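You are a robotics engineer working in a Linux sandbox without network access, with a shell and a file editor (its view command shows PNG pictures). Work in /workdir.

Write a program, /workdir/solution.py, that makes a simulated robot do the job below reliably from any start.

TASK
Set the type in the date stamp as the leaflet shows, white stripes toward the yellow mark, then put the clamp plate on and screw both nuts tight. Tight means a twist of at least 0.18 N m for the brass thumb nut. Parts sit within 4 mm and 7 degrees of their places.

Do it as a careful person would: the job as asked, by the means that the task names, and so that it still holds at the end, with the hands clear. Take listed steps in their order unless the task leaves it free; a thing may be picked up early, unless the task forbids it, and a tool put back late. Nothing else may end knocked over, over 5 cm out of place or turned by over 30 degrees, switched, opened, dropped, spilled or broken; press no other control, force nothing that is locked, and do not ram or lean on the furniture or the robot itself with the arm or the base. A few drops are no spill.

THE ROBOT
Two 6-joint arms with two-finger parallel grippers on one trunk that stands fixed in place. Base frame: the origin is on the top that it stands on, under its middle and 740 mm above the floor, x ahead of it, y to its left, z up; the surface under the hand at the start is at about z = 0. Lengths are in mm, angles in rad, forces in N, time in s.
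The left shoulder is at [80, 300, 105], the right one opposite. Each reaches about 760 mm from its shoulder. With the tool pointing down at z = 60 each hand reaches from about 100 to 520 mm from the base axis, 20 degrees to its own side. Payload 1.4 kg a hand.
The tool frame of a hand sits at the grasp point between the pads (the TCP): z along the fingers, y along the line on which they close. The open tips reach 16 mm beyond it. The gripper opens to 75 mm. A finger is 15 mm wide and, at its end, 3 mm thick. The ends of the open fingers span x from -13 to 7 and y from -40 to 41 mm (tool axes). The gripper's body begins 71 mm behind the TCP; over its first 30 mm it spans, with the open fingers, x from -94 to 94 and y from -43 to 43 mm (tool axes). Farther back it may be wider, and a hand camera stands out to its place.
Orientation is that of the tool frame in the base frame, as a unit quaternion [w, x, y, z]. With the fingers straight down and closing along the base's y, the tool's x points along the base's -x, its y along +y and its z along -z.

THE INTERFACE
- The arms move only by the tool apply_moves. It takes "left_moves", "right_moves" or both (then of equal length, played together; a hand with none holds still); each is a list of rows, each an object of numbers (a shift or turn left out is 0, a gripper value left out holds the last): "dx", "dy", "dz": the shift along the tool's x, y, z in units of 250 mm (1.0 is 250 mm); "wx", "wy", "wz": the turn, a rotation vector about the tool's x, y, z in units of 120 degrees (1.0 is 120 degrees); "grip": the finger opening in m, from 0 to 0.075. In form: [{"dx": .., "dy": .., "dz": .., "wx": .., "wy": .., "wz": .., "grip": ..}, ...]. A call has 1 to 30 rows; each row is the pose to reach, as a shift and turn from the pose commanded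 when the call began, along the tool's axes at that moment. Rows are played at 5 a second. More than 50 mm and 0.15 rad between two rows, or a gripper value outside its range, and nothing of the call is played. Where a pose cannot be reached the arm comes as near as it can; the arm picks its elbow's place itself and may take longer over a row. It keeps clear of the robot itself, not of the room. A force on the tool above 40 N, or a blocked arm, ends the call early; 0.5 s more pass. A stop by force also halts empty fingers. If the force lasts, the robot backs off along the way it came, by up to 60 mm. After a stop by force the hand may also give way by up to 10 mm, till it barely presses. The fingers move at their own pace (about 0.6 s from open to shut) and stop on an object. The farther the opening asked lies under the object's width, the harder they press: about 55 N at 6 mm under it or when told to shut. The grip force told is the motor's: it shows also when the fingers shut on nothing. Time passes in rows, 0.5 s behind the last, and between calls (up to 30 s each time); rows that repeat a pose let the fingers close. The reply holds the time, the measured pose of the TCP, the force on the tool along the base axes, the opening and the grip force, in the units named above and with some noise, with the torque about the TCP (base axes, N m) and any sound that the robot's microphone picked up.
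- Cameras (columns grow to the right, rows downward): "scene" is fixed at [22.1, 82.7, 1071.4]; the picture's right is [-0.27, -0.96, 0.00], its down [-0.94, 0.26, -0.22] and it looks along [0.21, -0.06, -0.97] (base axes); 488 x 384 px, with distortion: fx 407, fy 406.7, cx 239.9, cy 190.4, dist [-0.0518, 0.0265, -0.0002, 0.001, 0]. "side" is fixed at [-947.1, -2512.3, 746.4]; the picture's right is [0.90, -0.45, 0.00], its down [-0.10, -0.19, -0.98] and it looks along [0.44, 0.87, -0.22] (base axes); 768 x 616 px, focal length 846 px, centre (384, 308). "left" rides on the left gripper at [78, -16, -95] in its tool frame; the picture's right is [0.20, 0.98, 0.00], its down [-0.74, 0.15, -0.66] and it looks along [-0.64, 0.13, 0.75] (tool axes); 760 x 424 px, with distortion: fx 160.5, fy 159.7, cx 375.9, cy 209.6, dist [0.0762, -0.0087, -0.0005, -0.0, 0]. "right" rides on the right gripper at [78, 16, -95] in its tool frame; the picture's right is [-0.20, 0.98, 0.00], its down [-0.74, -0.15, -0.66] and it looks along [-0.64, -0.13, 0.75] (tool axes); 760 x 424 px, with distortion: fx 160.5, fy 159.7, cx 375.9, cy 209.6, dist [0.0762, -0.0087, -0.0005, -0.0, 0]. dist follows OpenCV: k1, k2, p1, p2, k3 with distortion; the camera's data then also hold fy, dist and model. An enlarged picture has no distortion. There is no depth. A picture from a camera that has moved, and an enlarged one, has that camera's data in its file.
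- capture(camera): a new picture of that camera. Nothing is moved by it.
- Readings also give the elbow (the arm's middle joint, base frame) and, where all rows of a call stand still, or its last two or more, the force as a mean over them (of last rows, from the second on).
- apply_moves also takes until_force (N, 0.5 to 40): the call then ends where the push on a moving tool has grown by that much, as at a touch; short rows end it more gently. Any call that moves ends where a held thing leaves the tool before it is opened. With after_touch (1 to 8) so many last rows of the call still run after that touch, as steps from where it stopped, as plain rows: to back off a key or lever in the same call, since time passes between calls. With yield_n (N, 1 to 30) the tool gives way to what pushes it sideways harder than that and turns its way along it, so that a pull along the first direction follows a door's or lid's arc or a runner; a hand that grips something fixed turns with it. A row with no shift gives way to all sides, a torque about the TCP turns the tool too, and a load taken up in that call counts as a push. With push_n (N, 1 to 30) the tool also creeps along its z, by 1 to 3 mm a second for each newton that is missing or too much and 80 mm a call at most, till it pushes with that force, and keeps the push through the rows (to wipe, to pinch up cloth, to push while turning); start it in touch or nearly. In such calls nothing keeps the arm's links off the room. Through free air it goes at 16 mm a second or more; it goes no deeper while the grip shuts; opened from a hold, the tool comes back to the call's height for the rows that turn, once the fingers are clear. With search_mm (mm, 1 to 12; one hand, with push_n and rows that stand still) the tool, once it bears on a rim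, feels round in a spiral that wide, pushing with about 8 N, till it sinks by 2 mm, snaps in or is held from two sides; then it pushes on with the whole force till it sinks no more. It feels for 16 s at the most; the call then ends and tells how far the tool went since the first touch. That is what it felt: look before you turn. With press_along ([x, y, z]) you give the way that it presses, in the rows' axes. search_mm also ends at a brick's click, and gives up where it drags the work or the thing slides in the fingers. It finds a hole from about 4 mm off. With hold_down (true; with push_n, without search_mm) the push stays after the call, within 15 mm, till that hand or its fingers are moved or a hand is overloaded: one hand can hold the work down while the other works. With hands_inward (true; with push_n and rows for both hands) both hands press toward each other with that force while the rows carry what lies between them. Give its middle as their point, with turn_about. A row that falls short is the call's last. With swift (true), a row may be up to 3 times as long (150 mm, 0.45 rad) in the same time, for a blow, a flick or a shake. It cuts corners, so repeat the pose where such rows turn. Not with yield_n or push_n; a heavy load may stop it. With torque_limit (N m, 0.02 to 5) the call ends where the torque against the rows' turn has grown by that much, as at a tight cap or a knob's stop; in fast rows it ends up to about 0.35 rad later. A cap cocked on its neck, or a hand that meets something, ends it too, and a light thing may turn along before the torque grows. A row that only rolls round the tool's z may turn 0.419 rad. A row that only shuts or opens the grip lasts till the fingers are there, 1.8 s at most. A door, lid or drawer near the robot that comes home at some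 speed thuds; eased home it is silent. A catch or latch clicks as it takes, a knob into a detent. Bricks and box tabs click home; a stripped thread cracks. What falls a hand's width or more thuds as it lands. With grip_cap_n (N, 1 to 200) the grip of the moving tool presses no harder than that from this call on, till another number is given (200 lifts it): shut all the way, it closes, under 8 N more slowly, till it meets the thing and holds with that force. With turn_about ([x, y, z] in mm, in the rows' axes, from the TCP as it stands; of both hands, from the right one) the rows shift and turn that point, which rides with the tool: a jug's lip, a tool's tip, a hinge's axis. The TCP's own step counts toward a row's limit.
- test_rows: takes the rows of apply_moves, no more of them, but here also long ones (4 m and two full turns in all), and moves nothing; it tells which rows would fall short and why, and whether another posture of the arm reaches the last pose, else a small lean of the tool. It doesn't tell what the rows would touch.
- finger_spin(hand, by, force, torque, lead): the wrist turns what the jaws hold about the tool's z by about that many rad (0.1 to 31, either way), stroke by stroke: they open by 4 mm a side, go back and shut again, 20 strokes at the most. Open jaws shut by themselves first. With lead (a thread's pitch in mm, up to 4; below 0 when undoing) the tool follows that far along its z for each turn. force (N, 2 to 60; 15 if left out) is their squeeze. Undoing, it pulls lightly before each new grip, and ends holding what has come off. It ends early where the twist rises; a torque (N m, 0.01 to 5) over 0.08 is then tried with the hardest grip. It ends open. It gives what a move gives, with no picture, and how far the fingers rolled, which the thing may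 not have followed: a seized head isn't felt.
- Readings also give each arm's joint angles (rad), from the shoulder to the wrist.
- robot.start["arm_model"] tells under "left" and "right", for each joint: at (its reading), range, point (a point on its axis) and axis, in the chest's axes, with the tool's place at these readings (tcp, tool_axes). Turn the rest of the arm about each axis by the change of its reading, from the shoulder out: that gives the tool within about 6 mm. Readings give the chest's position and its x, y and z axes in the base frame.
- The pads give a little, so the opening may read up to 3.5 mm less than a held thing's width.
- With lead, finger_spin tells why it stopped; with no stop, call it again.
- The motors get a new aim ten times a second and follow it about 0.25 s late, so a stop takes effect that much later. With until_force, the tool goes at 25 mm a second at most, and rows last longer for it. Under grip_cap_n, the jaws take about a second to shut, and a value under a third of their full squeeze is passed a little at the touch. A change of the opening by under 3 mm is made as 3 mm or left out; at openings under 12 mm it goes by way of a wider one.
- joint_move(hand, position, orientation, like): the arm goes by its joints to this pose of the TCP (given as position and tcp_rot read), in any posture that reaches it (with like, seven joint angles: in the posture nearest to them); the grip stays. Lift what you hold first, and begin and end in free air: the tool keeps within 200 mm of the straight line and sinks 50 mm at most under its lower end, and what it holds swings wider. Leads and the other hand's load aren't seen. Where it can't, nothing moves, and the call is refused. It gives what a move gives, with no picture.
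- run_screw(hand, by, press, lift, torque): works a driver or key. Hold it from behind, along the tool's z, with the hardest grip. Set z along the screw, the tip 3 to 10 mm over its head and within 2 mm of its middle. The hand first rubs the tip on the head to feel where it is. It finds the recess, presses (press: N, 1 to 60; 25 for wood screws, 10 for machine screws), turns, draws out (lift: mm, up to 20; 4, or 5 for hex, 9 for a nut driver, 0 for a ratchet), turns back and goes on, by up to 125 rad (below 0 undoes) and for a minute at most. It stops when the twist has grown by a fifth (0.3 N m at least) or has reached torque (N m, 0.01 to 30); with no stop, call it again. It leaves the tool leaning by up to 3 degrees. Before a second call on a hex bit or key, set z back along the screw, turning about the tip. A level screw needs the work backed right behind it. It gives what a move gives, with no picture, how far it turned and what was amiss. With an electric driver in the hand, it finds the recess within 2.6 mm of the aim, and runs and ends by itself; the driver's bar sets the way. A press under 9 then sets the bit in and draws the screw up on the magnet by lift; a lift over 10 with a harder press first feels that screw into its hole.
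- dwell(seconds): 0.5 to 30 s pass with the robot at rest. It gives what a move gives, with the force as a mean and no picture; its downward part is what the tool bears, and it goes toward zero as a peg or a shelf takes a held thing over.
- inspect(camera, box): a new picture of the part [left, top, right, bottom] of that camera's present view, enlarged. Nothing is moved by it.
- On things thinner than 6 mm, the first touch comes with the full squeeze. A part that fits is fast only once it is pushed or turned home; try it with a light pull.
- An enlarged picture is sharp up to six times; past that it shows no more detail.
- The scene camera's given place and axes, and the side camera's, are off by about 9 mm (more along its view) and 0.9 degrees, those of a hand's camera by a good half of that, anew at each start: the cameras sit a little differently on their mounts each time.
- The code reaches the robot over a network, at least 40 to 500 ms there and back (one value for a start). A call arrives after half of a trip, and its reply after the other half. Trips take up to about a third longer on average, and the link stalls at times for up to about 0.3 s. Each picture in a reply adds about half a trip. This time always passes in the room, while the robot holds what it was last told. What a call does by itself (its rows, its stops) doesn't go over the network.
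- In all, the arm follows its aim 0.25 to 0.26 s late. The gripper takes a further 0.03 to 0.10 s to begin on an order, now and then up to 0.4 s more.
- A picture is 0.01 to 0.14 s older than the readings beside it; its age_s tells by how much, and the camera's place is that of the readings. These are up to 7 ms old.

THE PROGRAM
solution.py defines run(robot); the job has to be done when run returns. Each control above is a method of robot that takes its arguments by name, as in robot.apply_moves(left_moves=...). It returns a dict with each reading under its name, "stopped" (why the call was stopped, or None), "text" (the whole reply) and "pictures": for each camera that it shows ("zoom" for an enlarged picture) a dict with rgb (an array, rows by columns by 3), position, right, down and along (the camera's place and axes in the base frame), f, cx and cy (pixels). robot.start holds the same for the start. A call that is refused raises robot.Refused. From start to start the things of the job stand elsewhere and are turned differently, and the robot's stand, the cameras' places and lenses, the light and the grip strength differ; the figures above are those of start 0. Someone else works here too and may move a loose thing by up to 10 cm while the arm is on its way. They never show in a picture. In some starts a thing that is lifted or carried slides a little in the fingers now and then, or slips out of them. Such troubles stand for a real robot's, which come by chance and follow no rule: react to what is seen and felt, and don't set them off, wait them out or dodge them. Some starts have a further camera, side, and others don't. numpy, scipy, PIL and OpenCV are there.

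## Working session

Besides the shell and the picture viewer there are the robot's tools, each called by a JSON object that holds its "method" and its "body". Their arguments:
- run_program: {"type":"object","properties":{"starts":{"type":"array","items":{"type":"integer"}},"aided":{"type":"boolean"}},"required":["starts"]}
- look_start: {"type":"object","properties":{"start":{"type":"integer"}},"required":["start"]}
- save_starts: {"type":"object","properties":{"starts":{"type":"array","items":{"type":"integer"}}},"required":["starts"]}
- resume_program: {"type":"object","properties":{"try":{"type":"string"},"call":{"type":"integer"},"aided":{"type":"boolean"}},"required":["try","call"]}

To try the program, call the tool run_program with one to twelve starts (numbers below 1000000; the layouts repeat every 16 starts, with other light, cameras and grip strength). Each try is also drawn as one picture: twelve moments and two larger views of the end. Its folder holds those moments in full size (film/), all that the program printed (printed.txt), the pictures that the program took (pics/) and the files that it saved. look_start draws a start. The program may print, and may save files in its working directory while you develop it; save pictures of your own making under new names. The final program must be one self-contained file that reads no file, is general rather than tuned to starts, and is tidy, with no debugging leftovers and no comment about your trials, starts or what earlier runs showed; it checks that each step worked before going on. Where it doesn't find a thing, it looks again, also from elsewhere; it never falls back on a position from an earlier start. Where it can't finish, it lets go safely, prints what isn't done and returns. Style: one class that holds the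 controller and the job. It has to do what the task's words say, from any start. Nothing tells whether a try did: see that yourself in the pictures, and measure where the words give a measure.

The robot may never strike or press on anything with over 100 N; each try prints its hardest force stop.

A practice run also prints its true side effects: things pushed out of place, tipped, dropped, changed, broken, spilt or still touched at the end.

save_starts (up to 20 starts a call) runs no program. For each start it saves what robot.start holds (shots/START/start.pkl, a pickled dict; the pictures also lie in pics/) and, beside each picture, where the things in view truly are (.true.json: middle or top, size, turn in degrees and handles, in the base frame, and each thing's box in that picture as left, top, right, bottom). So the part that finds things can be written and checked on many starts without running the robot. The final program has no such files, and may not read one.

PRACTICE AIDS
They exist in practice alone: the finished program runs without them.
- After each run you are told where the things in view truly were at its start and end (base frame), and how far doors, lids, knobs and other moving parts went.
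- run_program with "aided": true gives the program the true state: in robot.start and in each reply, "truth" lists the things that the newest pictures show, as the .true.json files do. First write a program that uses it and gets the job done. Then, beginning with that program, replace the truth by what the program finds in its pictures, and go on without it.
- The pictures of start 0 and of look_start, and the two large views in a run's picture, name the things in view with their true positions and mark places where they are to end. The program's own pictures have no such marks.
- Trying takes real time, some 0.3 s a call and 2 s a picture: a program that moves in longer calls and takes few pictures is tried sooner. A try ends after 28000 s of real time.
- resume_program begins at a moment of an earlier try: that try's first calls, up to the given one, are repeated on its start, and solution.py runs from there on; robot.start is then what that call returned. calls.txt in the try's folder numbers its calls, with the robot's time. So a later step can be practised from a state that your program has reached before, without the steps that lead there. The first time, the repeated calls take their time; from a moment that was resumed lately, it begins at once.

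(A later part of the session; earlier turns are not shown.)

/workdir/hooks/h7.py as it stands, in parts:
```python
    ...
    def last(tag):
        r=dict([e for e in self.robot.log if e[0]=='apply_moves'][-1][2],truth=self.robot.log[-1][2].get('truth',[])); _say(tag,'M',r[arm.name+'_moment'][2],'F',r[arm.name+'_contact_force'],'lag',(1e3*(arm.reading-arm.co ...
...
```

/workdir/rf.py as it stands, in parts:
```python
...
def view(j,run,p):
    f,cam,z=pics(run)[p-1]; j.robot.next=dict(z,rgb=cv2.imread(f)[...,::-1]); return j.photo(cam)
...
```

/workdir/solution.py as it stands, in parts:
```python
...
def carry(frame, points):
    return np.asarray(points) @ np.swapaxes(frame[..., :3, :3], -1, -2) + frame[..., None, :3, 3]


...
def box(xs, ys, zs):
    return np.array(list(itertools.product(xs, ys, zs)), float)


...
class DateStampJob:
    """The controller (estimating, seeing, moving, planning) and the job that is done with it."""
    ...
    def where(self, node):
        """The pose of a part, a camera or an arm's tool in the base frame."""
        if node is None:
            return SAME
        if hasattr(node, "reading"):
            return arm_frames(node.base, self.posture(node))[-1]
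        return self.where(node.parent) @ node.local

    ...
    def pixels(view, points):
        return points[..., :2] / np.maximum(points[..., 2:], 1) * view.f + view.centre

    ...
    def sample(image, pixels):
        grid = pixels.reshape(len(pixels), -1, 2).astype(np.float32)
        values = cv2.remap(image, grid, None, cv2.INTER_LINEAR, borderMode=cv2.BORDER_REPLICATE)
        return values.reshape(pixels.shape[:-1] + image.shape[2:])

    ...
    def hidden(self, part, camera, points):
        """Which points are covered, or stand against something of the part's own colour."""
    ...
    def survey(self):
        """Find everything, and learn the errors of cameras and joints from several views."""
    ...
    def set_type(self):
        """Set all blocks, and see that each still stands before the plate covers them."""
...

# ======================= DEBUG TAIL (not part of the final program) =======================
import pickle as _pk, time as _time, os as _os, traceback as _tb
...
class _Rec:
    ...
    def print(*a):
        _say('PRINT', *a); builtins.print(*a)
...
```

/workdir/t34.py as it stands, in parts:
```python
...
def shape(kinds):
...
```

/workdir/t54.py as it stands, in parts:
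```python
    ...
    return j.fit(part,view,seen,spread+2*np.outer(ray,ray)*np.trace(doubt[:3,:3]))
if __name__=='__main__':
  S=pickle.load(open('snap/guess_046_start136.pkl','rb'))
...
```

```bash
cd /workdir; sed -n 180,369p src/a_math.py; ls runs/057_start157/pics | head -5; ls shots | tr '\n' ' '
```

```text
    return np.array(spheres)


# --------------------------------------------------------------------------------- the parts

SLOT_FLOOR, HOLDER_TOP, STUD_TOP, STUD_X, SLOT_Y = 20.0, 30.0, 47.0, 104.0, 15.0
BLOCK_HEIGHT, PLATE_THICKNESS, NUT_HEIGHT = 33.0, 8.0, 14.0
# A nut takes the thread this high over the plate. The twist (N m) that it is given is twice the
# 0.18 asked, as the torque is reckoned from the motors.
THREAD_LENGTH, THREAD_PITCH, NUT_TWIST = 6.0, 1.0, 0.36
TURN_STEPS = 52    # strokes are planned in so many steps to the full turn
# The leaflet's steps: the red row away from the yellow mark, then the blue one, each from the
# left as seen from the mark.
ROWS = {"red": SLOT_Y, "blue": -SLOT_Y}
BLOCK_LENGTHS = {"year": 36, "month": 28, "day": 19, "word": 46}
# The short blocks go in first, while there is room beside them for the fingers.
SETTING_ORDER = ("day", "month", "year", "word")
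SMALL_PART_COLOURS = ("red", "blue", "brass")
# A part that was dropped may lie on other things: heights and tilts to try, and the added doubt.
PERCHES = [(0, 0 * X), (32, 0 * X), (50, 0 * X), (12, 0 * X), (28, -0.2 * Y), (28, 0.2 * Y),
           (16, -0.5 * X), (16, 0.5 * X), (28, -0.95 * X), (28, 0.95 * X)]
PERCH_DOUBT = np.array([6, 6, 10, 0.1, 0.1, 0.03])
# For each kind of edge: the mix of red, green and blue that drops across it from inside to
# outside (None where any change counts), how large a drop is a clear one as a share of the
# picture's brightness, and how much the edge has to say on whether a fit is right.
EDGE_KINDS = {"red": ((1, -1.15, 0), 0.15, 1), "blue": ((-1, 0, 1), 0.15, 1),
              "brass": ((0.5, 0.5, -1.25), 0.15, 0.15), "dark": ((-0.33, -0.33, -0.33), 0.25, 1),
              "hollow": ((-0.33, -0.33, -0.33), 0.07, 1), "rim": ((0.33, 0.33, 0.33), 0.1, 1),
              "steel": ((0.33, 0.33, 0.33), 0.15, 1), "face": (None, 0.12, 1),
              "bore": (None, 0.07, 2)}


def tints(rgb, level):
    """For each colour of the parts, where the pixels have it."""
    red, green, blue = np.moveaxis(np.log(rgb + 8), -1, 0)
    return {"red": (red - green > 0.45) & (green - blue < 0.45), "blue": blue - red > 0.25,
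            "brass": (green - blue > 0.7) & (red - green < 0.7),
            "dark": rgb.mean(-1) < 0.65 * level}


def hull_edges(points, kind):
    """Edges of a convex body; each is in outline where just one of its faces is seen."""
    hull = ConvexHull(points)
    faces = hull.equations
    return [(*points[np.delete(hull.simplices[i], k)], faces[i], faces[j],
             faces[i, :3] + faces[j, :3], kind)
            for i, others in enumerate(hull.neighbors) for k, j in enumerate(others)
            if i < j and faces[i, :3] @ faces[j, :3] < 0.999]


def flat_edges(corners, kind, up=1):
    """Edges of a polygon that lies in a top face, or in a bottom face."""
    face, never = up * np.r_[Z, -corners[0, 2]], np.array([0, 0, 0, -1])
    return [(a, b, face, never, (a + b) / 2 - corners.mean(0), kind)
            for a, b in zip(corners, np.roll(corners, 1, 0))]


def make_shape(colour, bodies, edges, spacing, rounding=0.0):
    """A union of convex bodies with points along its edges."""
    samples = []
    for a, b, *rest in edges:
        count = max(1, round(norm(b - a) / spacing))
        samples += [(a + (b - a) * (k + 0.5) / count, (b - a) / count, *rest) for k in range(count)]
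    point, stride, face, other_face, outward, kind = map(np.array, zip(*samples))
    corners = np.vstack(bodies)
    low, high = corners.min(0) - rounding, corners.max(0) + rounding
    return Record(colour=colour, corners=corners, rounding=rounding, top=bodies[0][:, 2].max(),
                  centre=(low + high) / 2, radius=norm(high - low) / 2,
                  solids=[solid(body) - [0, 0, 0, rounding] for body in bodies],
                  bounds=solid(corners) - [0, 0, 0, rounding], point=point, stride=stride,
                  face=face, other_face=other_face, outward=outward, kind=kind,
                  grasps=[], rests=[SAME], twins=SAME[None], mark=None, guesses=[SAME])


def make_grasps(closing, width, point, pinch, leans, cost=0.0):
    """Grasps that put the tool's point `pinch` on `point`, leaning about the closing line."""
    return [Record(tool=pose(point, turn * Z) @ pose(turn=np.radians(lean) * Y) @ DOWN
                   @ pose(-np.array(pinch)), width=width, cost=cost)
            for turn in closing for lean in leans]


def block_shape(colour, length):
    inner = np.array([-1, 1]) * (length / 2 - 0.8)
    bodies = [box(inner, (-8.2, 8.2), (0.8, 9.2)),
              box(inner, (-6.2, 6.2), (0.8, BLOCK_HEIGHT - 0.8))]
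    edges = [edge for body in bodies for edge in hull_edges(body, colour)]
    shape = make_shape(colour, bodies, edges, 1.6, 0.8)
    leans, from_below = (0, -12, 12, 24, 34, 42, 48, -24, -42, 66, -66), (132, -132, 156, -156, 180)
    for lean in leans:    # the fingertips stay above the foot
        height = 23.5 + 4.5 * abs(np.sin(np.radians(lean)))
        shape.grasps += make_grasps((0, np.pi), 14, (0, 0, height), (-5, 0, 8), [lean])
    shape.grasps += make_grasps((0, np.pi), 18, (0, 0, 5), (-5, 0, 8), from_below, 0.2)
    shape.grasps += make_grasps((np.pi / 2, -np.pi / 2), length, (0, 0, 17), (0, 0, 13),
                                leans + from_below, 0.2)
    for turn in (1.66 * X, -1.66 * X, np.pi / 2 * Y, -np.pi / 2 * Y, np.pi * X):    # tumbled
        points = carry(pose(turn=turn), shape.corners)
        shape.rests.append(pose((*-points.mean(0)[:2], 0.8 - points[:, 2].min()), turn))
    shape.mark = Record(y=7.1, half=0.3 * length, z=23, plain=14, height=4.5, mix=(0, 1, 0))
    return shape


def nut_shape():
    """A knurled wheel on a hub. The knurl mirrors what is round it; the flat faces show better."""
    wheel = np.vstack([ring(12.8, 4), ring(12.8, NUT_HEIGHT)])
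    hub = np.vstack([ring(8, 0, 8), ring(8, 4, 8)])
    edges = (hull_edges(wheel, "brass") + flat_edges(ring(12.35, NUT_HEIGHT), "face")
             + flat_edges(ring(3.3, NUT_HEIGHT, 12), "bore")
             + flat_edges(ring(12.35, 4), "face", -1) + flat_edges(ring(7.8, 0), "bore", -1))
    shape = make_shape("brass", [wheel, hub], edges, 2)
    leans = (0, -12, 12, 18, 24, 34, 42, 48, -24, -42, 132, 140, -132, -140)
    shape.grasps = make_grasps([0], 26, (0, 0, 7), (0, 0, 12), leans)
    shape.rests += [pose(12.8 * Z, np.pi / 2 * Y) @ pose(-7 * Z), pose(NUT_HEIGHT * Z, np.pi * Y)]
    shape.twins = spins(24)
    return shape


def plate_shape(seated=False):
    """A frame with two windows; once it is seated, the type fills them and only its rim shows."""
    spans = [((-122, -66), (-29, 29)), ((66, 122), (-29, 29)), ((-122, 122), (-29, -22.75)),
             ((-122, 122), (22.75, 29)), ((-122, 122), (-7.25, 7.25))]
    bodies = [box(*np.array([xs, ys, (0, PLATE_THICKNESS)]) + (1, -1)) for xs, ys in spans]
    edges = [edge for body in bodies for edge in hull_edges(body, "dark")]
    if seated:    # its long lower edges are lost in their mirror image on the holder
        edges = [(a, b, *rest) for a, b, *rest in hull_edges(np.vstack(bodies), "dark")
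                 if max(a[2], b[2]) > 2 or a[0] == b[0]]
        edges += flat_edges(rectangle((-121, 121), (-28, 28), PLATE_THICKNESS - 1), "face")
    shape = make_shape("dark", bodies, edges, 3, 1.0)
    shape.grasps = make_grasps([0], 58, (0, 0, 1.5), (0, 0, 16), (0, -10, 10, 20, -20, 30))
    # Where it is hemmed in, it can be taken off its middle, or by the bar between the windows.
    for width, xs in ((58, (-60, -30, 30, 60)), (14.5, (-40, 0, 40))):
        for x in xs:
            shape.grasps += make_grasps([0], width, (x, 0, 1.5), (0, 0, 16), (0, 15), abs(x) / 20)
    shape.twins = spins(2)
    return shape


def holder_shape():
    edges = flat_edges(rectangle((-122, 122), (-31, 31), HOLDER_TOP), "rim")
    for y in ROWS.values():
        edges += flat_edges(rectangle((-66, 66), (y - 9.8, y + 9.8), HOLDER_TOP), "hollow")
    studs = [box((x - 3, x + 3), (-3, 3), (HOLDER_TOP, STUD_TOP)) for x in (-STUD_X, STUD_X)]
    shape = make_shape("grey", [box((-122, 122), (-31, 31), (0, HOLDER_TOP)), *studs], edges, 3)
    shape.grasps = make_grasps((0, np.pi), 62, (0, 0, 8), (-3, 0, 16), (0, -12, 12, 24))
    shape.mark = Record(y=31.3, half=52, z=12, plain=26, height=10, mix=(0, 1, -1))
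    return shape


def stud_shape():
    """What shows of a stud above the clamp plate."""
    body = np.vstack([ring(3, HOLDER_TOP + PLATE_THICKNESS, 12), ring(3, STUD_TOP - 0.8, 12),
                      ring(2.2, STUD_TOP, 12)])
    shape = make_shape("steel", [body], hull_edges(body, "steel"), 0.5)
    shape.guesses += [pose(shift) for shift in ring(2.5, 0, 6)]
    return shape


def fingertip_shape(gap):
    bodies = [finger_points(FINGER[:3], side, gap) for side in (-1, 1)]
    edges = [e for b in bodies for e in hull_edges(b, "dark") if max(e[0][2], e[1][2]) > 0]
    return make_shape("dark", bodies, edges, 0.8)


def lattice(xs, ys, z, weights):
    """Template points for a search: x, y, z and the weights of greyness and of darkness."""
    return [(x, y, z, *weights) for x in xs for y in ys]


def slab_template(z, weights, bare):
    """The holder or the plate; unless it is bare, only its ends count."""
    xs = np.linspace(-112, 112, 9) if bare else np.array([-114, -98, -82, 82, 98, 114])
    against = -0.9 * np.array(weights)
    return np.array(lattice(xs, (-24, 0, 24), z, weights) + lattice(xs, (-42, 42), z, against)
                    + lattice((-134, 134), np.linspace(-24, 24, 5), z, against))


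def leaflet_template():
    """A pale sheet that slopes up from the table, with rows of dark pictures on it."""
    xs = np.linspace(-190, 190, 11)
    rows = [(xs, z, (0.5, -0.5)) for z in (18, 96, 140)]
    rows += [(xs, 208, (0.5, 0)), ((-70, -40, -10, 20, 85, 115, 145, 175), 60, (0, 1.6)),
             ((125, 155, 185), 178, (0, 1.2))]
    sheet = [point for row, z, weights in rows
             for point in lattice(row, [0.59 * z - 96], z, weights)]
    return np.array(sheet + lattice(xs, [-114], 0, (-1.4, 0))
                    + lattice((-232, 232), (-95, -70), 0, (-1.6, 0)))


LEAFLET = np.vstack([box((-210, 210), (-97, 97), [0]), box((-210, 210), (55, 70), [266])])


000_left.json
000_left.png
000_right.json
000_right.png
000_scene.json
0 1 10 11 12 13 14 15 2 3 4 5 6 7 8 9 
```

{"method": "save_starts", "body": {"starts": [155,156,157,158,159,160,161,162,163,164,167,171]}}

```text
shots/155: start.pkl, pics/000_scene.true.json, pics/000_right.true.json, pics/000_left.true.json, pics/000_side.true.json
shots/156: start.pkl, pics/000_scene.true.json, pics/000_right.true.json, pics/000_left.true.json, pics/000_side.true.json
shots/157: start.pkl, pics/000_scene.true.json, pics/000_right.true.json, pics/000_left.true.json, pics/000_side.true.json
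shots/158: start.pkl, pics/000_scene.true.json, pics/000_right.true.json, pics/000_left.true.json, pics/000_side.true.json
shots/159: start.pkl, pics/000_scene.true.json, pics/000_right.true.json, pics/000_left.true.json, pics/000_side.true.json
shots/160: start.pkl, pics/000_scene.true.json, pics/000_right.true.json, pics/000_left.true.json, pics/000_side.true.json
shots/161: start.pkl, pics/000_scene.true.json, pics/000_right.true.json, pics/000_left.true.json, pics/000_side.true.json
shots/162: start.pkl, pics/000_scene.true.json, pics/000_right.true.json, pics/000_left.true.json, pics/000_side.true.json
shots/163: start.pkl, pics/000_scene.true.json, pics/000_right.true.json, pics/000_left.true.json, pics/000_side.true.json
shots/164: start.pkl, pics/000_scene.true.json, pics/000_right.true.json, pics/000_left.true.json, pics/000_side.true.json
shots/167: start.pkl, pics/000_scene.true.json, pics/000_right.true.json, pics/000_left.true.json, pics/000_side.true.json
shots/171: start.pkl, pics/000_scene.true.json, pics/000_right.true.json, pics/000_left.true.json, pics/000_side.true.json
```

```bash
cd /workdir; ls runs | tail -50 | tr '\n' ' '; ls runs/057_start157/pics | sed -n 6,20p; cat dry.py | head -40; cat rep.py
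```

```text
044_start119 045_start128 045_start131 045_start135 045_start137 046_start129 046_start130 046_start132 046_start133 046_start134 046_start136 046_start138 046_start139 046_start140 046_start141 046_start142 046_start143 047_start136 048_start130 049_start130 050_start130 051_start130 052_start130 053_start133 054_start143 055_start133 056_start144 056_start145 056_start146 056_start147 056_start148 056_start149 056_start150 056_start151 056_start152 056_start153 056_start154 056_start155 057_start155 057_start156 057_start157 057_start158 057_start159 057_start160 057_start161 057_start162 057_start163 057_start164 057_start167 057_start171 000_scene.png
000_side.json
000_side.png
001_zoom.json
001_zoom.png
002_zoom.json
002_zoom.png
003_zoom.json
003_zoom.png
004_zoom.json
004_zoom.png
005_zoom.json
005_zoom.png
006_zoom.json
006_zoom.png
from off import *
from scipy.spatial.transform import Rotation
J=load('abcd')
class Kin:
    class Refused(Exception): pass
    def __init__(s,start): s.start=start; s.r={k:v for k,v in start.items() if k!='pictures'}; s.r['text']=''; s.r['stopped']=None; s.t=0; s.cmd={}
    def put(s,h,M):
        s.cmd[h]=M; s.r[h+'_position']=M[:3,3]; s.r[h+'_tcp_rot']=np.roll(Rotation.from_matrix(M[:3,:3]).as_quat(),1)
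    def joint_move(s,hand,position,orientation,like):
        M=J.pose(position); M[:3,:3]=Rotation.from_quat(np.roll(orientation,-1)).as_matrix(); s.put(hand,M); s.t+=1; return s.r
    def apply_moves(s,left_moves=None,right_moves=None,**k):
        h='left' if left_moves else 'right'; rows=left_moves or right_moves; M0=s.cmd[h]; last=M0
        for r in rows:
            M=J.moved(M0,np.array([r[a] for a in('dx','dy','dz','wx','wy','wz')])*np.repeat([250,np.radians(120)],3)); d=J.between(last,M); last=M
            assert np.linalg.norm(d[:3])<50 and np.linalg.norm(d[3:])<.15,d
            if 'grip' in r: s.r[h+'_finger_gap']=r['grip']*1000 or s.width
        s.put(h,M); s.t+=.7+.2*len(rows); return s.r
def make(i):
    s=pickle.load(open(f'shots/{i}/start.pkl','rb')); R=Kin(s); j=J.DateStampJob(R); tr=truth(i); nuts=iter(j.nuts)
    for a in j.arms: a.lag*=0
    for t in tr:
        M=J.pose(t['centre'][:2]+[0],np.radians(t['yaw'])*J.Z); n=t['name']
        if 'leaflet' in n: j.leaflet=J.Record(score=1,seen=np.linalg.inv(j.where(j.cameras['scene']))@M); continue
        p=next(nuts) if 'nut' in n else j.holder if 'holder' in n else [p for p in j.parts if p.name==n][0]
        j.attach(p,None,M,[1]*6); p.facing=2
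    for p in j.parts:
        if not p.known: print('  (not in truth)',p.name); j.attach(p,None,J.pose((300,100,0)),[1]*6); p.facing=2
    j.map_room(); j.look=j.follow_holder=j.fills=lambda *a:True; j.settle=lambda *a:None; j.check_hold=lambda a:None; j.close_up=lambda *a:None
    tn=j.turn_nut; gl=j.glide
    def turn(arm,nut,tools,press): tn(arm,nut,tools,press); j.moves.append('%s%d/%d'%(arm.name[0],len(tools),np.degrees(np.arccos(-tools[0][2,2].clip(-1,1))))); nut.local[2,3]=38 if nut.parent is j.holder else nut.local[2,3]; j.pull=nut.parent is not j.holder; R.width=26; return True
    ri=j.rise
    def rise(arm,h):
        if h>6: ri(arm,h)
    j.turn_nut=turn; j.rise=rise
    dr=j.shove
    def drag(p):
        tips=[]; g=j.glide
        def gl2(a,t,*x,**k): tips.append((a,t)); g(a,t,*x,**k)
        j.glide=gl2
        try: dr(p)
def edit(f):
    f='/workdir/src/'+f
    def rep(a,b,n=1):
        s=open(f).read(); assert s.count(a)>=1,('missing',a); assert n==0 or s.count(a)==n,('count',s.count(a),a); open(f,'w').write(s.replace(a,b))
    def span(a,b,new):
        s=open(f).read(); i=s.index(a); k=s.index(b,i) if b else len(s); open(f,'w').write(s[:i]+new+s[k:])
    rep.span=span
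    return rep
A,B,C,D,Zz=map(edit,('a_math.py','b_see.py','c_move.py','d_job.py','z_debug.py'))
```

```bash
cd /workdir; cat > replay.py <<'EOF'
# python3 replay.py RUN... : replays a run's own program on its recorded replies; dumps all read_mark inputs -> marks/RUN.pkl
import sys,os,glob,pickle,types,cv2,numpy as np,time,json
class End(BaseException): pass
class Replay:
    class Refused(Exception): pass
    def __init__(s,run):
        n=run.split('start')[1]; s.start=pickle.load(open(f'/workdir/shots/{n}/start.pkl','rb'))
        s.log=pickle.load(open(f'/workdir/runs/{run}/log.pkl','rb'))[0]; s.k=0; s.p=0; s.dev=0
        s.fs=sorted(glob.glob(f'/workdir/runs/{run}/pics/*_zoom.png'),key=lambda f:int(f.split('/')[-1].split('_')[0]))
    def __getattr__(s,name):
        def f(**kw):
            if s.k>=len(s.log): raise End('log over')
            n,k0,r=s.log[s.k]; s.k+=1
            if n!=name: raise End('diverged at %d: %s vs %s'%(s.k,n,name))
            if 'refused' in r: raise s.Refused(r['refused'])
            r=dict(r)
            if name=='inspect':
                s.dev=max(s.dev,np.abs(np.subtract(kw['box'],k0['box'])).max())
                r['pictures']={'zoom':dict(r['pictures']['zoom'],rgb=cv2.imread(s.fs[s.p])[...,::-1].copy())}; s.p+=1
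            return r
        return f
def load(run):
    src=open(f'/workdir/runs/{run}/solution.py').read().split('# ======================= DEBUG TAIL')[0]
    m=types.ModuleType('sol'); sys.modules['sol']=m; exec(src,m.__dict__); return m
if __name__=='__main__':
  os.makedirs('marks',exist_ok=True)
  for run in sys.argv[1:]:
    J=load(run); R=Replay(run); j=J.DateStampJob(R); out=[]; C=J.DateStampJob; rm=C.read_mark; ab=C.absorb; last={}
    def absorb(self,part,cam,fit): last[part.name]=fit; ab(self,part,cam,fit)
    def read(self,part,view):
        if part.shape.mark is None: return
        place=self.where(part).copy(); seen=np.linalg.inv(self.where(view.camera))@place; eye=np.linalg.inv(seen)[:3,3]; side=np.sign(eye[1]); mk=part.shape.mark
        zs=np.arange(0,36,0.5); xs=np.linspace(-mk.half,mk.half,15); pts=np.array([J.box(xs,[side*mk.y],[z]) for z in zs])
        pix=self.pixels(view,J.carry(seen,pts)); hid=self.hidden(part,view.camera,J.carry(place,pts).reshape(-1,3)).reshape(pix.shape[:2]); ins=((pix>2)&(pix<view.size-3)).all(2)
        f0=part.facing; rm(self,part,view); flipped=(self.where(part)[:3,1]@place[:3,1])<0; f=last[part.name]
        out.append(dict(run=run,p=R.p,name=part.name,parent=getattr(part.parent,'name',None),place=place,eye=eye,side=side,pix=pix,clear=ins&~hid,rgb=self.sample(view.rgb,pix),level=view.level,f0=f0,f1=part.facing*(-1 if flipped else 1),support=getattr(f,'support',0),share=getattr(f,'share',0),cam=view.name,upset=part.upset))
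    C.absorb=absorb; C.read_mark=read; t=time.time()
    try: j.survey(); j.set_type(); why='done'
    except End as e: why=str(e)
    print(run,why,R.k,len(R.log),'dev',R.dev,len(out),'%.0fs'%(time.time()-t),flush=True)
    pickle.dump(out,open(f'marks/{run}.pkl','wb'))
EOF
time python3 replay.py 057_start157
```

```text
Trouble: the red day block isn't where it was.
057_start157 done 305 561 dev 0 92 14s
real	0m14.114s
user	0m25.384s
sys	0m0.232s
```

{"method": "save_starts", "body": {"starts": [144,145,146,147,148,149,150,151,152,153,154,129,132,134,138,139,140,141,142,143]}}

```text
shots/144: start.pkl, pics/000_scene.true.json, pics/000_right.true.json, pics/000_left.true.json, pics/000_side.true.json
shots/145: start.pkl, pics/000_scene.true.json, pics/000_right.true.json, pics/000_left.true.json, pics/000_side.true.json
shots/146: start.pkl, pics/000_scene.true.json, pics/000_right.true.json, pics/000_left.true.json, pics/000_side.true.json
shots/147: start.pkl, pics/000_scene.true.json, pics/000_right.true.json, pics/000_left.true.json, pics/000_side.true.json
shots/148: start.pkl, pics/000_scene.true.json, pics/000_right.true.json, pics/000_left.true.json, pics/000_side.true.json
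shots/149: start.pkl, pics/000_scene.true.json, pics/000_right.true.json, pics/000_left.true.json, pics/000_side.true.json
shots/150: start.pkl, pics/000_scene.true.json, pics/000_right.true.json, pics/000_left.true.json, pics/000_side.true.json
shots/151: start.pkl, pics/000_scene.true.json, pics/000_right.true.json, pics/000_left.true.json, pics/000_side.true.json
shots/152: start.pkl, pics/000_scene.true.json, pics/000_right.true.json, pics/000_left.true.json, pics/000_side.true.json
shots/153: start.pkl, pics/000_scene.true.json, pics/000_right.true.json, pics/000_left.true.json, pics/000_side.true.json
shots/154: start.pkl, pics/000_scene.true.json, pics/000_right.true.json, pics/000_left.true.json, pics/000_side.true.json
shots/129: start.pkl, pics/000_scene.true.json, pics/000_right.true.json, pics/000_left.true.json, pics/000_side.true.json
shots/132: start.pkl, pics/000_scene.true.json, pics/000_right.true.json, pics/000_left.true.json, pics/000_side.true.json
shots/134: start.pkl, pics/000_scene.true.json, pics/000_right.true.json, pics/000_left.true.json, pics/000_side.true.json
shots/138: start.pkl, pics/000_scene.true.json, pics/000_right.true.json, pics/000_left.true.json, pics/000_side.true.json
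shots/139: start.pkl, pics/000_scene.true.json, pics/000_right.true.json, pics/000_left.true.json, pics/000_side.true.json
shots/140: start.pkl, pics/000_scene.true.json, pics/000_right.true.json, pics/000_left.true.json, pics/000_side.true.json
shots/141: start.pkl, pics/000_scene.true.json, pics/000_right.true.json, pics/000_left.true.json, pics/000_side.true.json
shots/142: start.pkl, pics/000_scene.true.json, pics/000_right.true.json, pics/000_left.true.json, pics/000_side.true.json
shots/143: start.pkl, pics/000_scene.true.json, pics/000_right.true.json, pics/000_left.true.json, pics/000_side.true.json
```

```bash
cd /workdir; export OMP_NUM_THREADS=1 OPENBLAS_NUM_THREADS=1; ls runs | grep -E '^057|^056_start1(4|5[0-4])|^046_start(129|132|134|138|139|14)' | xargs -P2 -n4 python3 replay.py 2>&1 | grep -v ^Trouble; cat shots/157/pics/000_scene.true.json | head -c 600
```

```text
046_start129 done 295 554 dev 0 91 13s
046_start139 done 360 612 dev 0 98 16s
046_start132 done 300 554 dev 0 95 15s
046_start140 done 287 600 dev 0 84 13s
046_start141 done 304 561 dev 0 93 14s
046_start134 done 313 564 dev 0 96 19s
046_start138 done 304 566 dev 0 93 13s
046_start142 done 426 708 dev 0 112 19s
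046_start143 done 289 539 dev 0 90 13s
056_start147 done 415 689 dev 0 115 20s
056_start144 done 311 563 dev 0 93 14s
056_start148 done 334 584 dev 0 95 16s
056_start145 done 323 675 dev 0 97 14s
056_start149 done 316 583 dev 0 93 15s
056_start146 done 325 571 dev 0 96 15s
056_start150 done 318 571 dev 0 94 18s
056_start151 done 597 950 dev 0 106 28s
057_start155 done 376 639 dev 0 102 19s
057_start156 done 296 614 dev 0 88 14s
056_start152 done 344 656 dev 0 107 18s
057_start157 done 305 561 dev 0 92 14s
056_start153 done 308 653 dev 0 99 15s
056_start154 done 284 530 dev 0 93 14s
057_start158 done 370 629 dev 0 101 19s
057_start159 done 294 545 dev 0 93 14s
057_start163 done 388 671 dev 0 116 21s
057_start160 done 338 586 dev 0 94 16s
057_start164 done 340 605 dev 0 97 17s
057_start161 done 287 558 dev 0 91 14s
057_start162 done 314 564 dev 0 93 16s
057_start167 done 395 778 dev 0 103 20s
057_start171 done 339 598 dev 0 94 19s
{"time_s": 0.0, "things": [{"name": "type holder", "centre": [258.0, 166.0, 24.0], "size": [244.0, 62.0, 47.0], "yaw": -135.0, "tilt": 0, "foot_top_z": [0.0, 47.0], "box": [205, 134, 279, 183]}, {"name": "red word block", "centre": [451.0, 472.0, 17.0], "size": [46.0, 18.0, 34.0], "yaw": -43.0, "tilt": 0, "foot_top_z": [0.0, 34.0], "box": [152, 257, 167, 273]}, {"name": "red day block", "centre": [448.0, 143.0, 17.0], "size": [19.0, 18.0, 34.0], "yaw": 43.0, "tilt": 0, "foot_top_z": [0.0, 34.0], "box": [172, 149, 181, 158]}, {"name": "red month block", "centre": [198.0, 364.0, 17.0], "size": [
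```

```bash
cd /workdir; cat > mk_an.py <<'EOF'
import glob,pickle,json,numpy as np
np.set_printoptions(linewidth=220,precision=1,suppress=True)
def truth(n):
    d={}
    for f in glob.glob(f'shots/{n}/pics/*.true.json'):
        for t in json.load(open(f))['things']: d['holder' if 'holder' in t['name'] else t['name']]=t
    return d
D=[]
for f in sorted(glob.glob('marks/*.pkl')):
    rs=pickle.load(open(f,'rb')); T=truth(f.split('start')[1][:-4]); held=set()
    for r in rs:
        if r['parent'] is not None: held.add(r['name'])
        if r['name'] in held or r['name'] not in T: r['has']=None
        else:
            y=np.radians(T[r['name']]['yaw']); ty=np.array([-np.sin(y),np.cos(y),0]); c=r['place'][:3,1]@ty
            r['has']=None if abs(c)<0.8 else bool(np.sign(c)*r['side']<0)
        r['vote']=(r['f1']-r['f0'])*-r['side']   # +2 stripe seen, -1 none seen
        D.append(r)
zs=np.arange(0,36,0.5)
if __name__=='__main__':
    import collections
    for kind in('block','holder'):
        print(kind,collections.Counter((r['has'],r['vote']) for r in D if kind in r['name']))
    for r in D:
        if r['has'] is not None and r['vote'] and (r['vote']>0)!=r['has']:
            print(r['run'],r['p'],r['name'],r['has'],r['vote'],'sup %.2f sh %.2f'%(r['support'],r['share']),r['eye'],r['f0'])
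            print(np.median(np.log(r['rgb'][...,1]+8),1)[::2]); print(r['clear'].sum(1)[::2])
EOF
python3 mk_an.py
```

```text
block Counter({(None, np.float64(0.0)): 1003, (False, np.float64(-0.0)): 378, (True, np.float64(0.0)): 317, (True, np.float64(2.0)): 268, (False, np.float64(-1.0)): 190, (None, np.float64(2.0)): 26, (None, np.float64(-1.0)): 19, (True, np.float64(-1.0)): 1})
holder Counter({(False, np.float64(-0.0)): 447, (True, np.float64(0.0)): 357, (True, np.float64(2.0)): 57, (False, np.float64(-1.0)): 41})
057_start157 28 red year block True -1.0 sup 0.72 sh 0.69 [-15.2 353.5 202. ] 0
[4.7 4.7 4.7 4.7 4.7 4.7 4.7 4.7 4.7 4.7 4.7 4.7 4.7 4.7 4.7 4.7 4.6 3.  3.  3.  3.  3.  3.  3.1 3.  3.1 3.1 4.2 4.2 4.2 4.2 3.4 3.2 3.2 3.2 3.2]
[ 5  5  5  5  5  5  5  5  5  5  5  6  8 10 12 14 15 15 15 15 15 15 15 15 15 15 15 15 15 15 15 15 15 15 15 15]
```

```bash
cd /workdir; cat > mk_an2.py <<'EOF'
from mk_an import *
import collections
def tints(rgb):
    red, green, blue = np.moveaxis(np.log(rgb + 8), -1, 0)
    return {"red": (red - green > 0.45) & (green - blue < 0.45), "blue": blue - red > 0.25}
B=[r for r in D if 'block' in r['name']]
def unit(v): return v/np.linalg.norm(v)
rows=[]
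for r in B:
    sel=(zs>=13)&(zs<=31)
    clear=r['clear'][sel].all(0)
    if abs(r['eye'][1])<7.1 or clear.sum()<7: r['ok']=False; continue
    pix=r['pix']; lw=unit(pix[46,-1]-pix[46,0]); r['th']=abs((pix[50,7]-pix[41,7])@(lw[::-1]*[1,-1]))
    r['ok']=True; rgb=np.median(r['rgb'][sel][:,clear],1); r['lines']=np.log(rgb[:,1]+8); r['own']=tints(rgb)[r['name'].split()[0]]; r['cos']=abs(unit(r['eye'])[1])
    L=r['lines']; k=L[12:-8].argmax()+12
    r['ridge']=L[k]-max(L[:k].min(),L[k:].min()); r['ptp']=np.ptp(L); r['zk']=zs[sel][k]
V=[r for r in B if r['vote']]
print('votes',len(V),'still clear',sum(r['ok'] for r in V))
for has in (True,False):
    S=[r for r in V if r['ok'] and (r['vote']>0)==has]
    for key in('ridge','ptp','zk','support','share','th'): print(has,key,np.percentile([r[key] for r in S],[0,1,5,25,50,75,95,99,100]).round(2).tolist())
    print('own all',np.mean([r['own'].all() for r in S]),'ends',np.mean([r['own'][:8].any() and r['own'][-8:].any() for r in S]))
print('non-votes')
for has in (True,False):
    S=[r for r in B if r['ok'] and not r['vote'] and r['has']==has and r['th']>3]
    for r in S[:14]: print(has,r['run'],r['p'],r['name'],'th %.1f cos %.2f ridge %.2f ptp %.2f'%(r['th'],r['cos'],r['ridge'],r['ptp']),r['own'].mean().round(2))
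    print(len(S))
EOF
python3 mk_an2.py
```

```text
votes 504 still clear 504
True ridge [0.66, 0.71, 0.79, 0.95, 1.0, 1.12, 1.19, 1.24, 1.44]
True ptp [0.74, 0.77, 0.85, 1.02, 1.08, 1.2, 1.27, 1.33, 1.45]
True zk [19.5, 20.5, 21.0, 22.5, 23.5, 24.5, 25.0, 25.0, 25.0]
True support [0.62, 0.65, 0.72, 0.79, 0.86, 0.9, 0.97, 1.0, 1.0]
True share [0.31, 0.53, 0.63, 1.0, 1.0, 1.0, 1.0, 1.0, 1.0]
True th [2.92, 2.96, 3.06, 4.03, 12.08, 15.38, 20.69, 30.75, 33.56]
own all 0.0 ends 0.9897959183673469
False ridge [-0.01, 0.0, 0.0, 0.0, 0.01, 0.02, 0.05, 0.06, 0.87]
False ptp [0.03, 0.04, 0.05, 0.09, 0.11, 0.13, 0.18, 0.48, 1.45]
False zk [19.0, 19.0, 20.0, 24.5, 26.0, 27.0, 27.0, 27.0, 27.0]
False support [0.63, 0.7, 0.76, 0.81, 0.85, 0.9, 0.95, 1.0, 1.0]
False share [0.47, 0.56, 0.64, 1.0, 1.0, 1.0, 1.0, 1.0, 1.0]
False th [6.39, 7.86, 9.92, 12.05, 13.98, 17.14, 28.75, 32.72, 33.51]
own all 0.9952380952380953 ends 1.0
non-votes
True 056_start146 87 blue day block th 3.0 cos 0.07 ridge 0.50 ptp 0.53 0.0
1
False 046_start129 6 blue month block th 3.7 cos 0.40 ridge 0.01 ptp 0.18 1.0
False 046_start132 13 red day block th 3.8 cos 0.41 ridge 0.02 ptp 0.10 1.0
False 046_start134 6 red day block th 5.7 cos 0.49 ridge 0.01 ptp 0.10 1.0
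False 046_start138 56 red month block th 3.3 cos 0.13 ridge 0.01 ptp 0.03 1.0
False 046_start138 109 blue word block th 3.2 cos 0.13 ridge 0.01 ptp 0.13 1.0
False 046_start140 43 red month block th 4.1 cos 0.14 ridge 0.01 ptp 0.11 1.0
False 046_start140 44 red word block th 3.8 cos 0.13 ridge 0.01 ptp 0.05 1.0
False 046_start141 7 red day block th 3.3 cos 0.36 ridge 0.02 ptp 0.08 1.0
False 046_start142 119 blue day block th 14.9 cos 0.25 ridge 0.00 ptp 0.08 1.0
False 046_start142 120 blue day block th 17.5 cos 0.25 ridge 0.01 ptp 0.05 1.0
False 046_start143 9 blue year block th 3.7 cos 0.39 ridge 0.01 ptp 0.13 1.0
False 056_start144 27 blue word block th 3.8 cos 0.31 ridge 0.01 ptp 0.09 1.0
False 056_start145 10 blue month block th 3.5 cos 0.33 ridge 0.00 ptp 0.16 1.0
False 056_start146 49 red month block th 4.0 cos 0.19 ridge 0.01 ptp 0.05 1.0
55
```

```bash
cd /workdir; cat > mk_an3.py <<'EOF'
from mk_an import *
def unit(v): return v/np.linalg.norm(v)
for kind,y,lo,hi,mix,zc,h in (('holder',31.3,3,27,(0,1,-1),12,10),('holder',31.3,3,24,(0,1,-1),12,10),('block',7.1,14,31,(0,1,0),23,4.5)):
    B=[r for r in D if kind in r['name']]; cnt={}
    for r in B:
        sel=(zs>=lo)&(zs<=hi); clear=r['clear'][sel].all(0); r['new']=0; r['ok']=False
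        if abs(r['eye'][1])>y and clear.sum()>=7:
            pix=r['pix']; lw=unit(pix[46,-1]-pix[46,0]); r['th']=abs((pix[int(2*zc+h),7]-pix[int(2*zc-h),7])@(lw[::-1]*[1,-1]))
            L=np.median(np.log(r['rgb'][sel][:,clear]+8)@mix,1); r['ok']=True
            r['ridge']=(L-np.maximum(np.minimum.accumulate(L),np.minimum.accumulate(L[::-1])[::-1])).max(); r['ptp']=np.ptp(L)
            r['new']=2 if r['ridge']>0.5 and r['th']>3 else -1 if r['ptp']<0.3 and r['th']>6 and abs(unit(r['eye'])[1])>0.3 else 0
        key=(str(r['has']),int(r['vote']),r['new']); cnt[key]=cnt.get(key,0)+1
    print(kind,lo,hi,sorted(cnt.items()))
    for has in(True,False):
        S=[r for r in B if r['ok'] and r['has']==has and r['th']>3]
        for key in('ridge','ptp'): print('  ',has,len(S),key,np.percentile([r[key] for r in S],[0,1,5,25,50,75,95,99,100]).round(2).tolist())
EOF
python3 mk_an3.py
```

```text
holder 3 27 [(('False', -1, -1), 41), (('False', 0, 0), 447), (('True', 0, 0), 356), (('True', 0, 2), 1), (('True', 2, 0), 1), (('True', 2, 2), 56)]
   True 58 ridge [0.37, 0.52, 0.63, 1.05, 1.17, 1.21, 1.29, 1.32, 1.33]
   True 58 ptp [0.71, 0.73, 0.77, 1.13, 1.23, 1.29, 1.36, 1.38, 1.41]
   False 49 ridge [0.01, 0.01, 0.01, 0.01, 0.02, 0.02, 0.02, 0.03, 0.03]
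   False 49 ptp [0.01, 0.02, 0.02, 0.03, 0.05, 0.07, 0.09, 0.11, 0.11]
holder 3 24 [(('False', -1, -1), 41), (('False', 0, 0), 447), (('True', 0, 0), 356), (('True', 0, 2), 1), (('True', 2, 0), 1), (('True', 2, 2), 56)]
   True 58 ridge [0.37, 0.51, 0.63, 1.05, 1.17, 1.21, 1.29, 1.32, 1.33]
   True 58 ptp [0.63, 0.68, 0.74, 1.13, 1.23, 1.29, 1.36, 1.38, 1.41]
   False 49 ridge [0.01, 0.01, 0.01, 0.01, 0.02, 0.02, 0.02, 0.03, 0.03]
   False 49 ptp [0.01, 0.02, 0.02, 0.03, 0.05, 0.07, 0.09, 0.11, 0.11]
block 14 31 [(('False', -1, -1), 190), (('False', 0, 0), 378), (('None', -1, -1), 14), (('None', -1, 0), 5), (('None', 0, 0), 1003), (('None', 2, 2), 26), (('True', -1, 2), 1), (('True', 0, 0), 317), (('True', 2, 0), 6), (('True', 2, 2), 262)]
   True 264 ridge [0.45, 0.72, 0.8, 0.95, 1.01, 1.12, 1.19, 1.23, 1.24]
   True 264 ptp [0.53, 0.76, 0.85, 1.01, 1.07, 1.19, 1.26, 1.28, 1.36]
   False 245 ridge [0.0, 0.0, 0.01, 0.01, 0.02, 0.03, 0.04, 0.06, 0.31]
   False 245 ptp [0.03, 0.03, 0.04, 0.08, 0.09, 0.11, 0.16, 0.18, 0.38]
```

```bash
cd /workdir; cat src/c_move.py | sed -n 215,411p
```

```text
        """Lift the tool straight up; where its reach ends, the shoulder does the rest."""
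        heights = np.linspace(0, height, int(height / 12) + 2)
        postures = [self.posture(arm)]
        for step in heights[1:]:
            posture = arm_joints(arm.base, pose(step * Z) @ self.where(arm))
            if self.leeway(arm, posture) < 0.01:
                distance = norm((self.where(arm) - arm.base)[:2, 3])
                posture = postures[-1] - heights[1] / distance * np.eye(6)[1]
            postures.append(posture)
        self.follow(arm, postures[1:], pace=15, free=False)

    def grip(self, arm, gap):
        self.play(arm, [arm.command], gap)

    def regain(self, arm, readings=None):
        """After a stop the commanded pose isn't known; a move by the joints sets it anew."""
        if arm.astray:
            tool = arm_frames(arm.base, arm.reading if readings is None else readings)[-1]
            orientation = np.roll(Rotation.from_matrix(tool[:3, :3]).as_quat(), 1)
            self.call("joint_move", hand=arm.name, position=tool[:3, 3].tolist(),
                      orientation=orientation.tolist(), like=list(arm.angles))
            arm.command, arm.astray = arm_joints(arm.base, tool), False

    def make_way(self, arm, postures):
        """Move the other arm off if it is near these postures."""
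        other = self.partner(arm)
        others = stretch(self.spheres(other, self.posture(other), other.gap), MOVING_PART)
        if apart(*self.spheres(arm, np.array(postures), 75), *others).min() < 50:
            self.park(other, away_from=postures)

    def travel(self, arm, goal, gap=None):
        """Go to a posture, round all that is in the way; the other arm makes way if it has to."""
        self.regain(arm)
        width = max(arm.gap, gap or 0)
        self.make_way(arm, [goal])
        path = self.route(arm, goal, width)
        if path is None:
            straight = self.subdivide(arm, [self.posture(arm), goal], 80, 1)
            self.park(self.partner(arm), away_from=straight)
            path = self.route(arm, goal, width)
        if path is None:
            raise RuntimeError(f"no way is free for the {arm.name} arm")
        self.follow(arm, path, gap)

    def park(self, arm, swing=0.0, away_from=()):
        """Fold an arm up, swung about that far inward, and clear of these postures of the other."""
        self.regain(arm)
        other = self.partner(arm)
        swings = np.outer(np.linspace(-1.5, 1.5, 21), np.eye(6)[0])
        postures = np.vstack([FOLDED + swings, RAISED + swings])
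        merit = (5 * np.minimum(self.clearance(arm, postures, 75), 20)
                 - 15 * abs(postures[:, 0] + arm.side * swing) + 25 * postures[:, 2])
        moving = stretch(self.spheres(arm, postures, 75), MOVING_PART)
        for posture in away_from:
            distance = apart(*moving, *self.spheres(other, posture, 75))
            merit += 2 * np.minimum(distance, 60) / len(away_from)
        for goal in postures[np.argsort(-merit)[:4]]:
            if norm(goal - self.posture(arm)) < 0.1:
                return
            path = self.route(arm, goal, arm.gap)
            if path is not None:
                self.follow(arm, path)
                return

    # --------------------------------------------------------------------------- planning

    def grasp_costs(self, arm, part, places, grasps, seating=False):
        """What it costs to have each grasp on a part at each place, and at which of its twins."""
        twins = part.shape.twins
        tools = (places[:, None] @ twins)[:, :, None] @ np.array([grasp.tool for grasp in grasps])
        away = tools.copy()
        away[..., :3, 3] += 42 * (Z if seating else -tools[..., :3, 2])
        postures = arm_joints(arm.base, np.array([tools, away]))
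        slack = 0.02 if part.parent is arm else 0
        leeway = self.leeway(arm, postures).min(0) + slack
        tilt = np.arccos(np.clip(-tools[..., 2, 2], -1, 1))
        costs = np.full(tilt.shape, np.inf)
        widths = np.array([grasp.width for grasp in grasps])
        spare = [part, self.holder, self.plate] if seating and part not in self.blocks else [part]
        for width in set(widths):
            fit = (leeway > 0.04) & (tilt < 1.1) & (widths == width)
            if fit.any():
                room = self.clearance(arm, postures[:, fit], width + 8, spare, loaded=False,
                                      alone=True).min(0) + 100 * slack
                costs[fit] = np.where(room > 0, 0.6 * np.exp(-room / 5), np.inf)
        costs += [grasp.cost for grasp in grasps]
        if seating and part in self.nuts:    # there has to be room for the first turn
            turnable = np.all([np.roll(costs, k, 1) < np.inf for k in range(4)], 0)
            strokes = turnable.sum(1, keepdims=True)
            costs += np.where(strokes > 0, 0.4 * np.maximum(4 - strokes, 0), np.inf)
        costs += (8 if seating else 0.8) * tilt ** 2 + 0.4 * np.exp(-np.maximum(leeway, 0) / 0.12)
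        for name, failure in part.failures:
            near = norm((tools - failure)[..., :3, :] * (60, 60, 60, 1), axis=(-1, -2)) < 15
            costs += 0.7 * near * (name == arm.name)
        return costs.min(1), costs.argmin(1)

    def relay_places(self, part, rests):
        """Poses on free stretches of the table where a part can be set down to be taken anew."""
        shape = part.shape
        spots = box(np.arange(-60, 640, 30), np.arange(-560, 560, 30), [15])
        spots = spots[(np.c_[spots, np.ones(len(spots))] @ self.table.T).max(1) < -25]
        merit = np.minimum(self.room(spots[:, None], np.zeros(1), [part]), shape.radius + 40)
        for arm in self.arms:
            distance = norm((spots - arm.base[:3, 3])[:, :2], axis=1)
            merit -= 0.08 * np.maximum(abs(distance - 320) - 80, 0)
        merit -= 0.03 * norm(spots - self.where(part)[:3, 3], axis=1)
        turns = spins(12)[:, None] @ np.array(rests)
        places = []
        for _ in range(9):
            spot = spots[merit.argmax()]
            merit[norm(spots - spot, axis=1) < 80] = -np.inf
            places += list(pose(spot * (1, 1, 0)) @ turns.reshape(-1, 4, 4))
        points = carry(np.array(places), shape.point[::4])
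        inside = (points @ self.table[:, :3].T + self.table[:, 3]).max((1, 2)) < 0
        room = self.room(points, np.zeros(points.shape[1]), [part])
        return np.array(places)[inside & (room > 10)]

    def free_seats(self, part):
        """The poses on the holder that a part may take."""
        return [seat for seat in part.places
                if not any(other is not part and other.parent is self.holder and other.known
                           and other.shape.colour == part.shape.colour
                           and norm((other.local - seat)[:3, 3]) < 8 for other in self.parts)]

    def relay_costs(self, arm, part, goals, places, grasps):
        """The costs and twins of grasp_costs, for goals on the holder and places on the table."""
        return map(np.vstack, zip(self.grasp_costs(arm, part, goals, grasps, seating=True),
                                  self.grasp_costs(arm, part, places, grasps)))

    def plan(self, part):
        """The next move toward a part's seat: an arm and a grasp or, if it is held, where it goes.

        It tries the direct way first, then by setting the part down upright, then in any way.
        """
        seats = self.free_seats(part)
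        goals = self.where(self.holder) @ np.array(seats)
        grasps = part.shape.grasps
        # A block that stands free turns with the closing pads, so it may be taken a little askew.
        standing = part in self.blocks and part.parent is None
        twists = np.array([0, -0.2, 0.2, -0.4, 0.4] if standing else [0])
        middle = self.middle(part)
        starts = np.array([pose(middle, twist * Z) @ pose(-middle) @ self.where(part)
                           for twist in twists])
        for rests in ([], part.shape.rests[:1], part.shape.rests):
            places = self.relay_places(part, rests) if rests else goals[:0]
            costs = np.hstack([next(self.relay_costs(arm, part, goals, places, grasps))
                               for arm in self.arms])
            value = np.r_[np.zeros(len(goals)), np.full(len(places), np.inf)]
            for _ in range(4):
                onward = (costs + value[:, None]).min(0) + 1
                value[len(goals):] = (costs + onward).min(1)[len(goals):]
            if part.parent in self.arms:
                hold = Record(tool=inv(part.local), width=part.parent.gap, cost=0)
                own, twins = self.relay_costs(part.parent, part, goals, places, [hold])
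                total = own[:, 0] + value + 1
            else:
                own, twins = np.concatenate([self.grasp_costs(arm, part, starts, grasps)
                                             for arm in self.arms], -1)
                total = (own + onward + 4 * abs(twists)[:, None]).ravel()
            best = total.argmin()
            if total[best] < (np.inf if rests else 2.4):
                twin = part.shape.twins[int(twins.flat[best])]
                if part.parent in self.arms:
                    return Record(seated=best < len(goals), place=[*seats, *places][best] @ twin)
                twist, side, choice = np.unravel_index(best, (len(twists), 2, len(grasps)))
                tool = inv(self.where(part)) @ starts[twist] @ twin @ grasps[choice].tool
                return Record(arm=self.arms[side], width=grasps[choice].width, tool=tool)
        return None

    def viewpoint(self, arms, parts, weights):
        """An arm and a posture from which its camera sees many of the parts, and their marks."""
        places = np.array([self.where(part) for part in parts])
        targets = np.array([self.middle(part) for part in parts])
        best = Record(merit=-np.inf)
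        for arm in arms:
            postures = self.random.uniform((-1.7, -0.7, -0.9, 0, -0.5, -1.9),
                                           (1.7, 1.1, 1.0, 1.5, 0.5, 1.9), (9000, 6))
            tools = arm_frames(arm.base, postures)[-1]
            keep = (abs(tools[:, 2, 3] - 150) < 55) & (tools[:, 2, 2] < -0.75)
            keep &= self.leeway(arm, postures) > 0.06
            postures, cameras = postures[keep], tools[keep] @ self.cameras[arm.name].local
            seen = carry(inv(cameras), targets)
            distance = norm(seen, axis=2)
            across, down = np.moveaxis(seen[..., :2] / np.maximum(seen[..., 2:], 1), -1, 0)
            visible = (abs(across) < 1.2) & (down > -0.85) & (down < -0.25) & (distance < 420)
            eyes = np.moveaxis(carry(inv(places), cameras[:, :3, 3]), 0, 1)
            worth = np.where([part.shape.mark is not None for part in parts],
                             np.clip(abs(eyes[..., 1]) / distance ** 2 * 800 - 0.8, 0.1, 1), 0.5)
            merit = (visible * worth) @ weights - 0.15 * norm(postures - self.posture(arm), axis=1)
            merit[self.clearance(arm, postures, 75, alone=True) < 25] = -np.inf
            k = merit.argmax()
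            if merit[k] > best.merit:
                shown = [parts[i] for i in np.argsort(-worth[k] * weights) if visible[k, i]]
                best = Record(merit=merit[k], arm=arm, posture=postures[k], parts=shown)
        if best.merit == -np.inf:
            raise RuntimeError("there is no place to look from")
        return best
```

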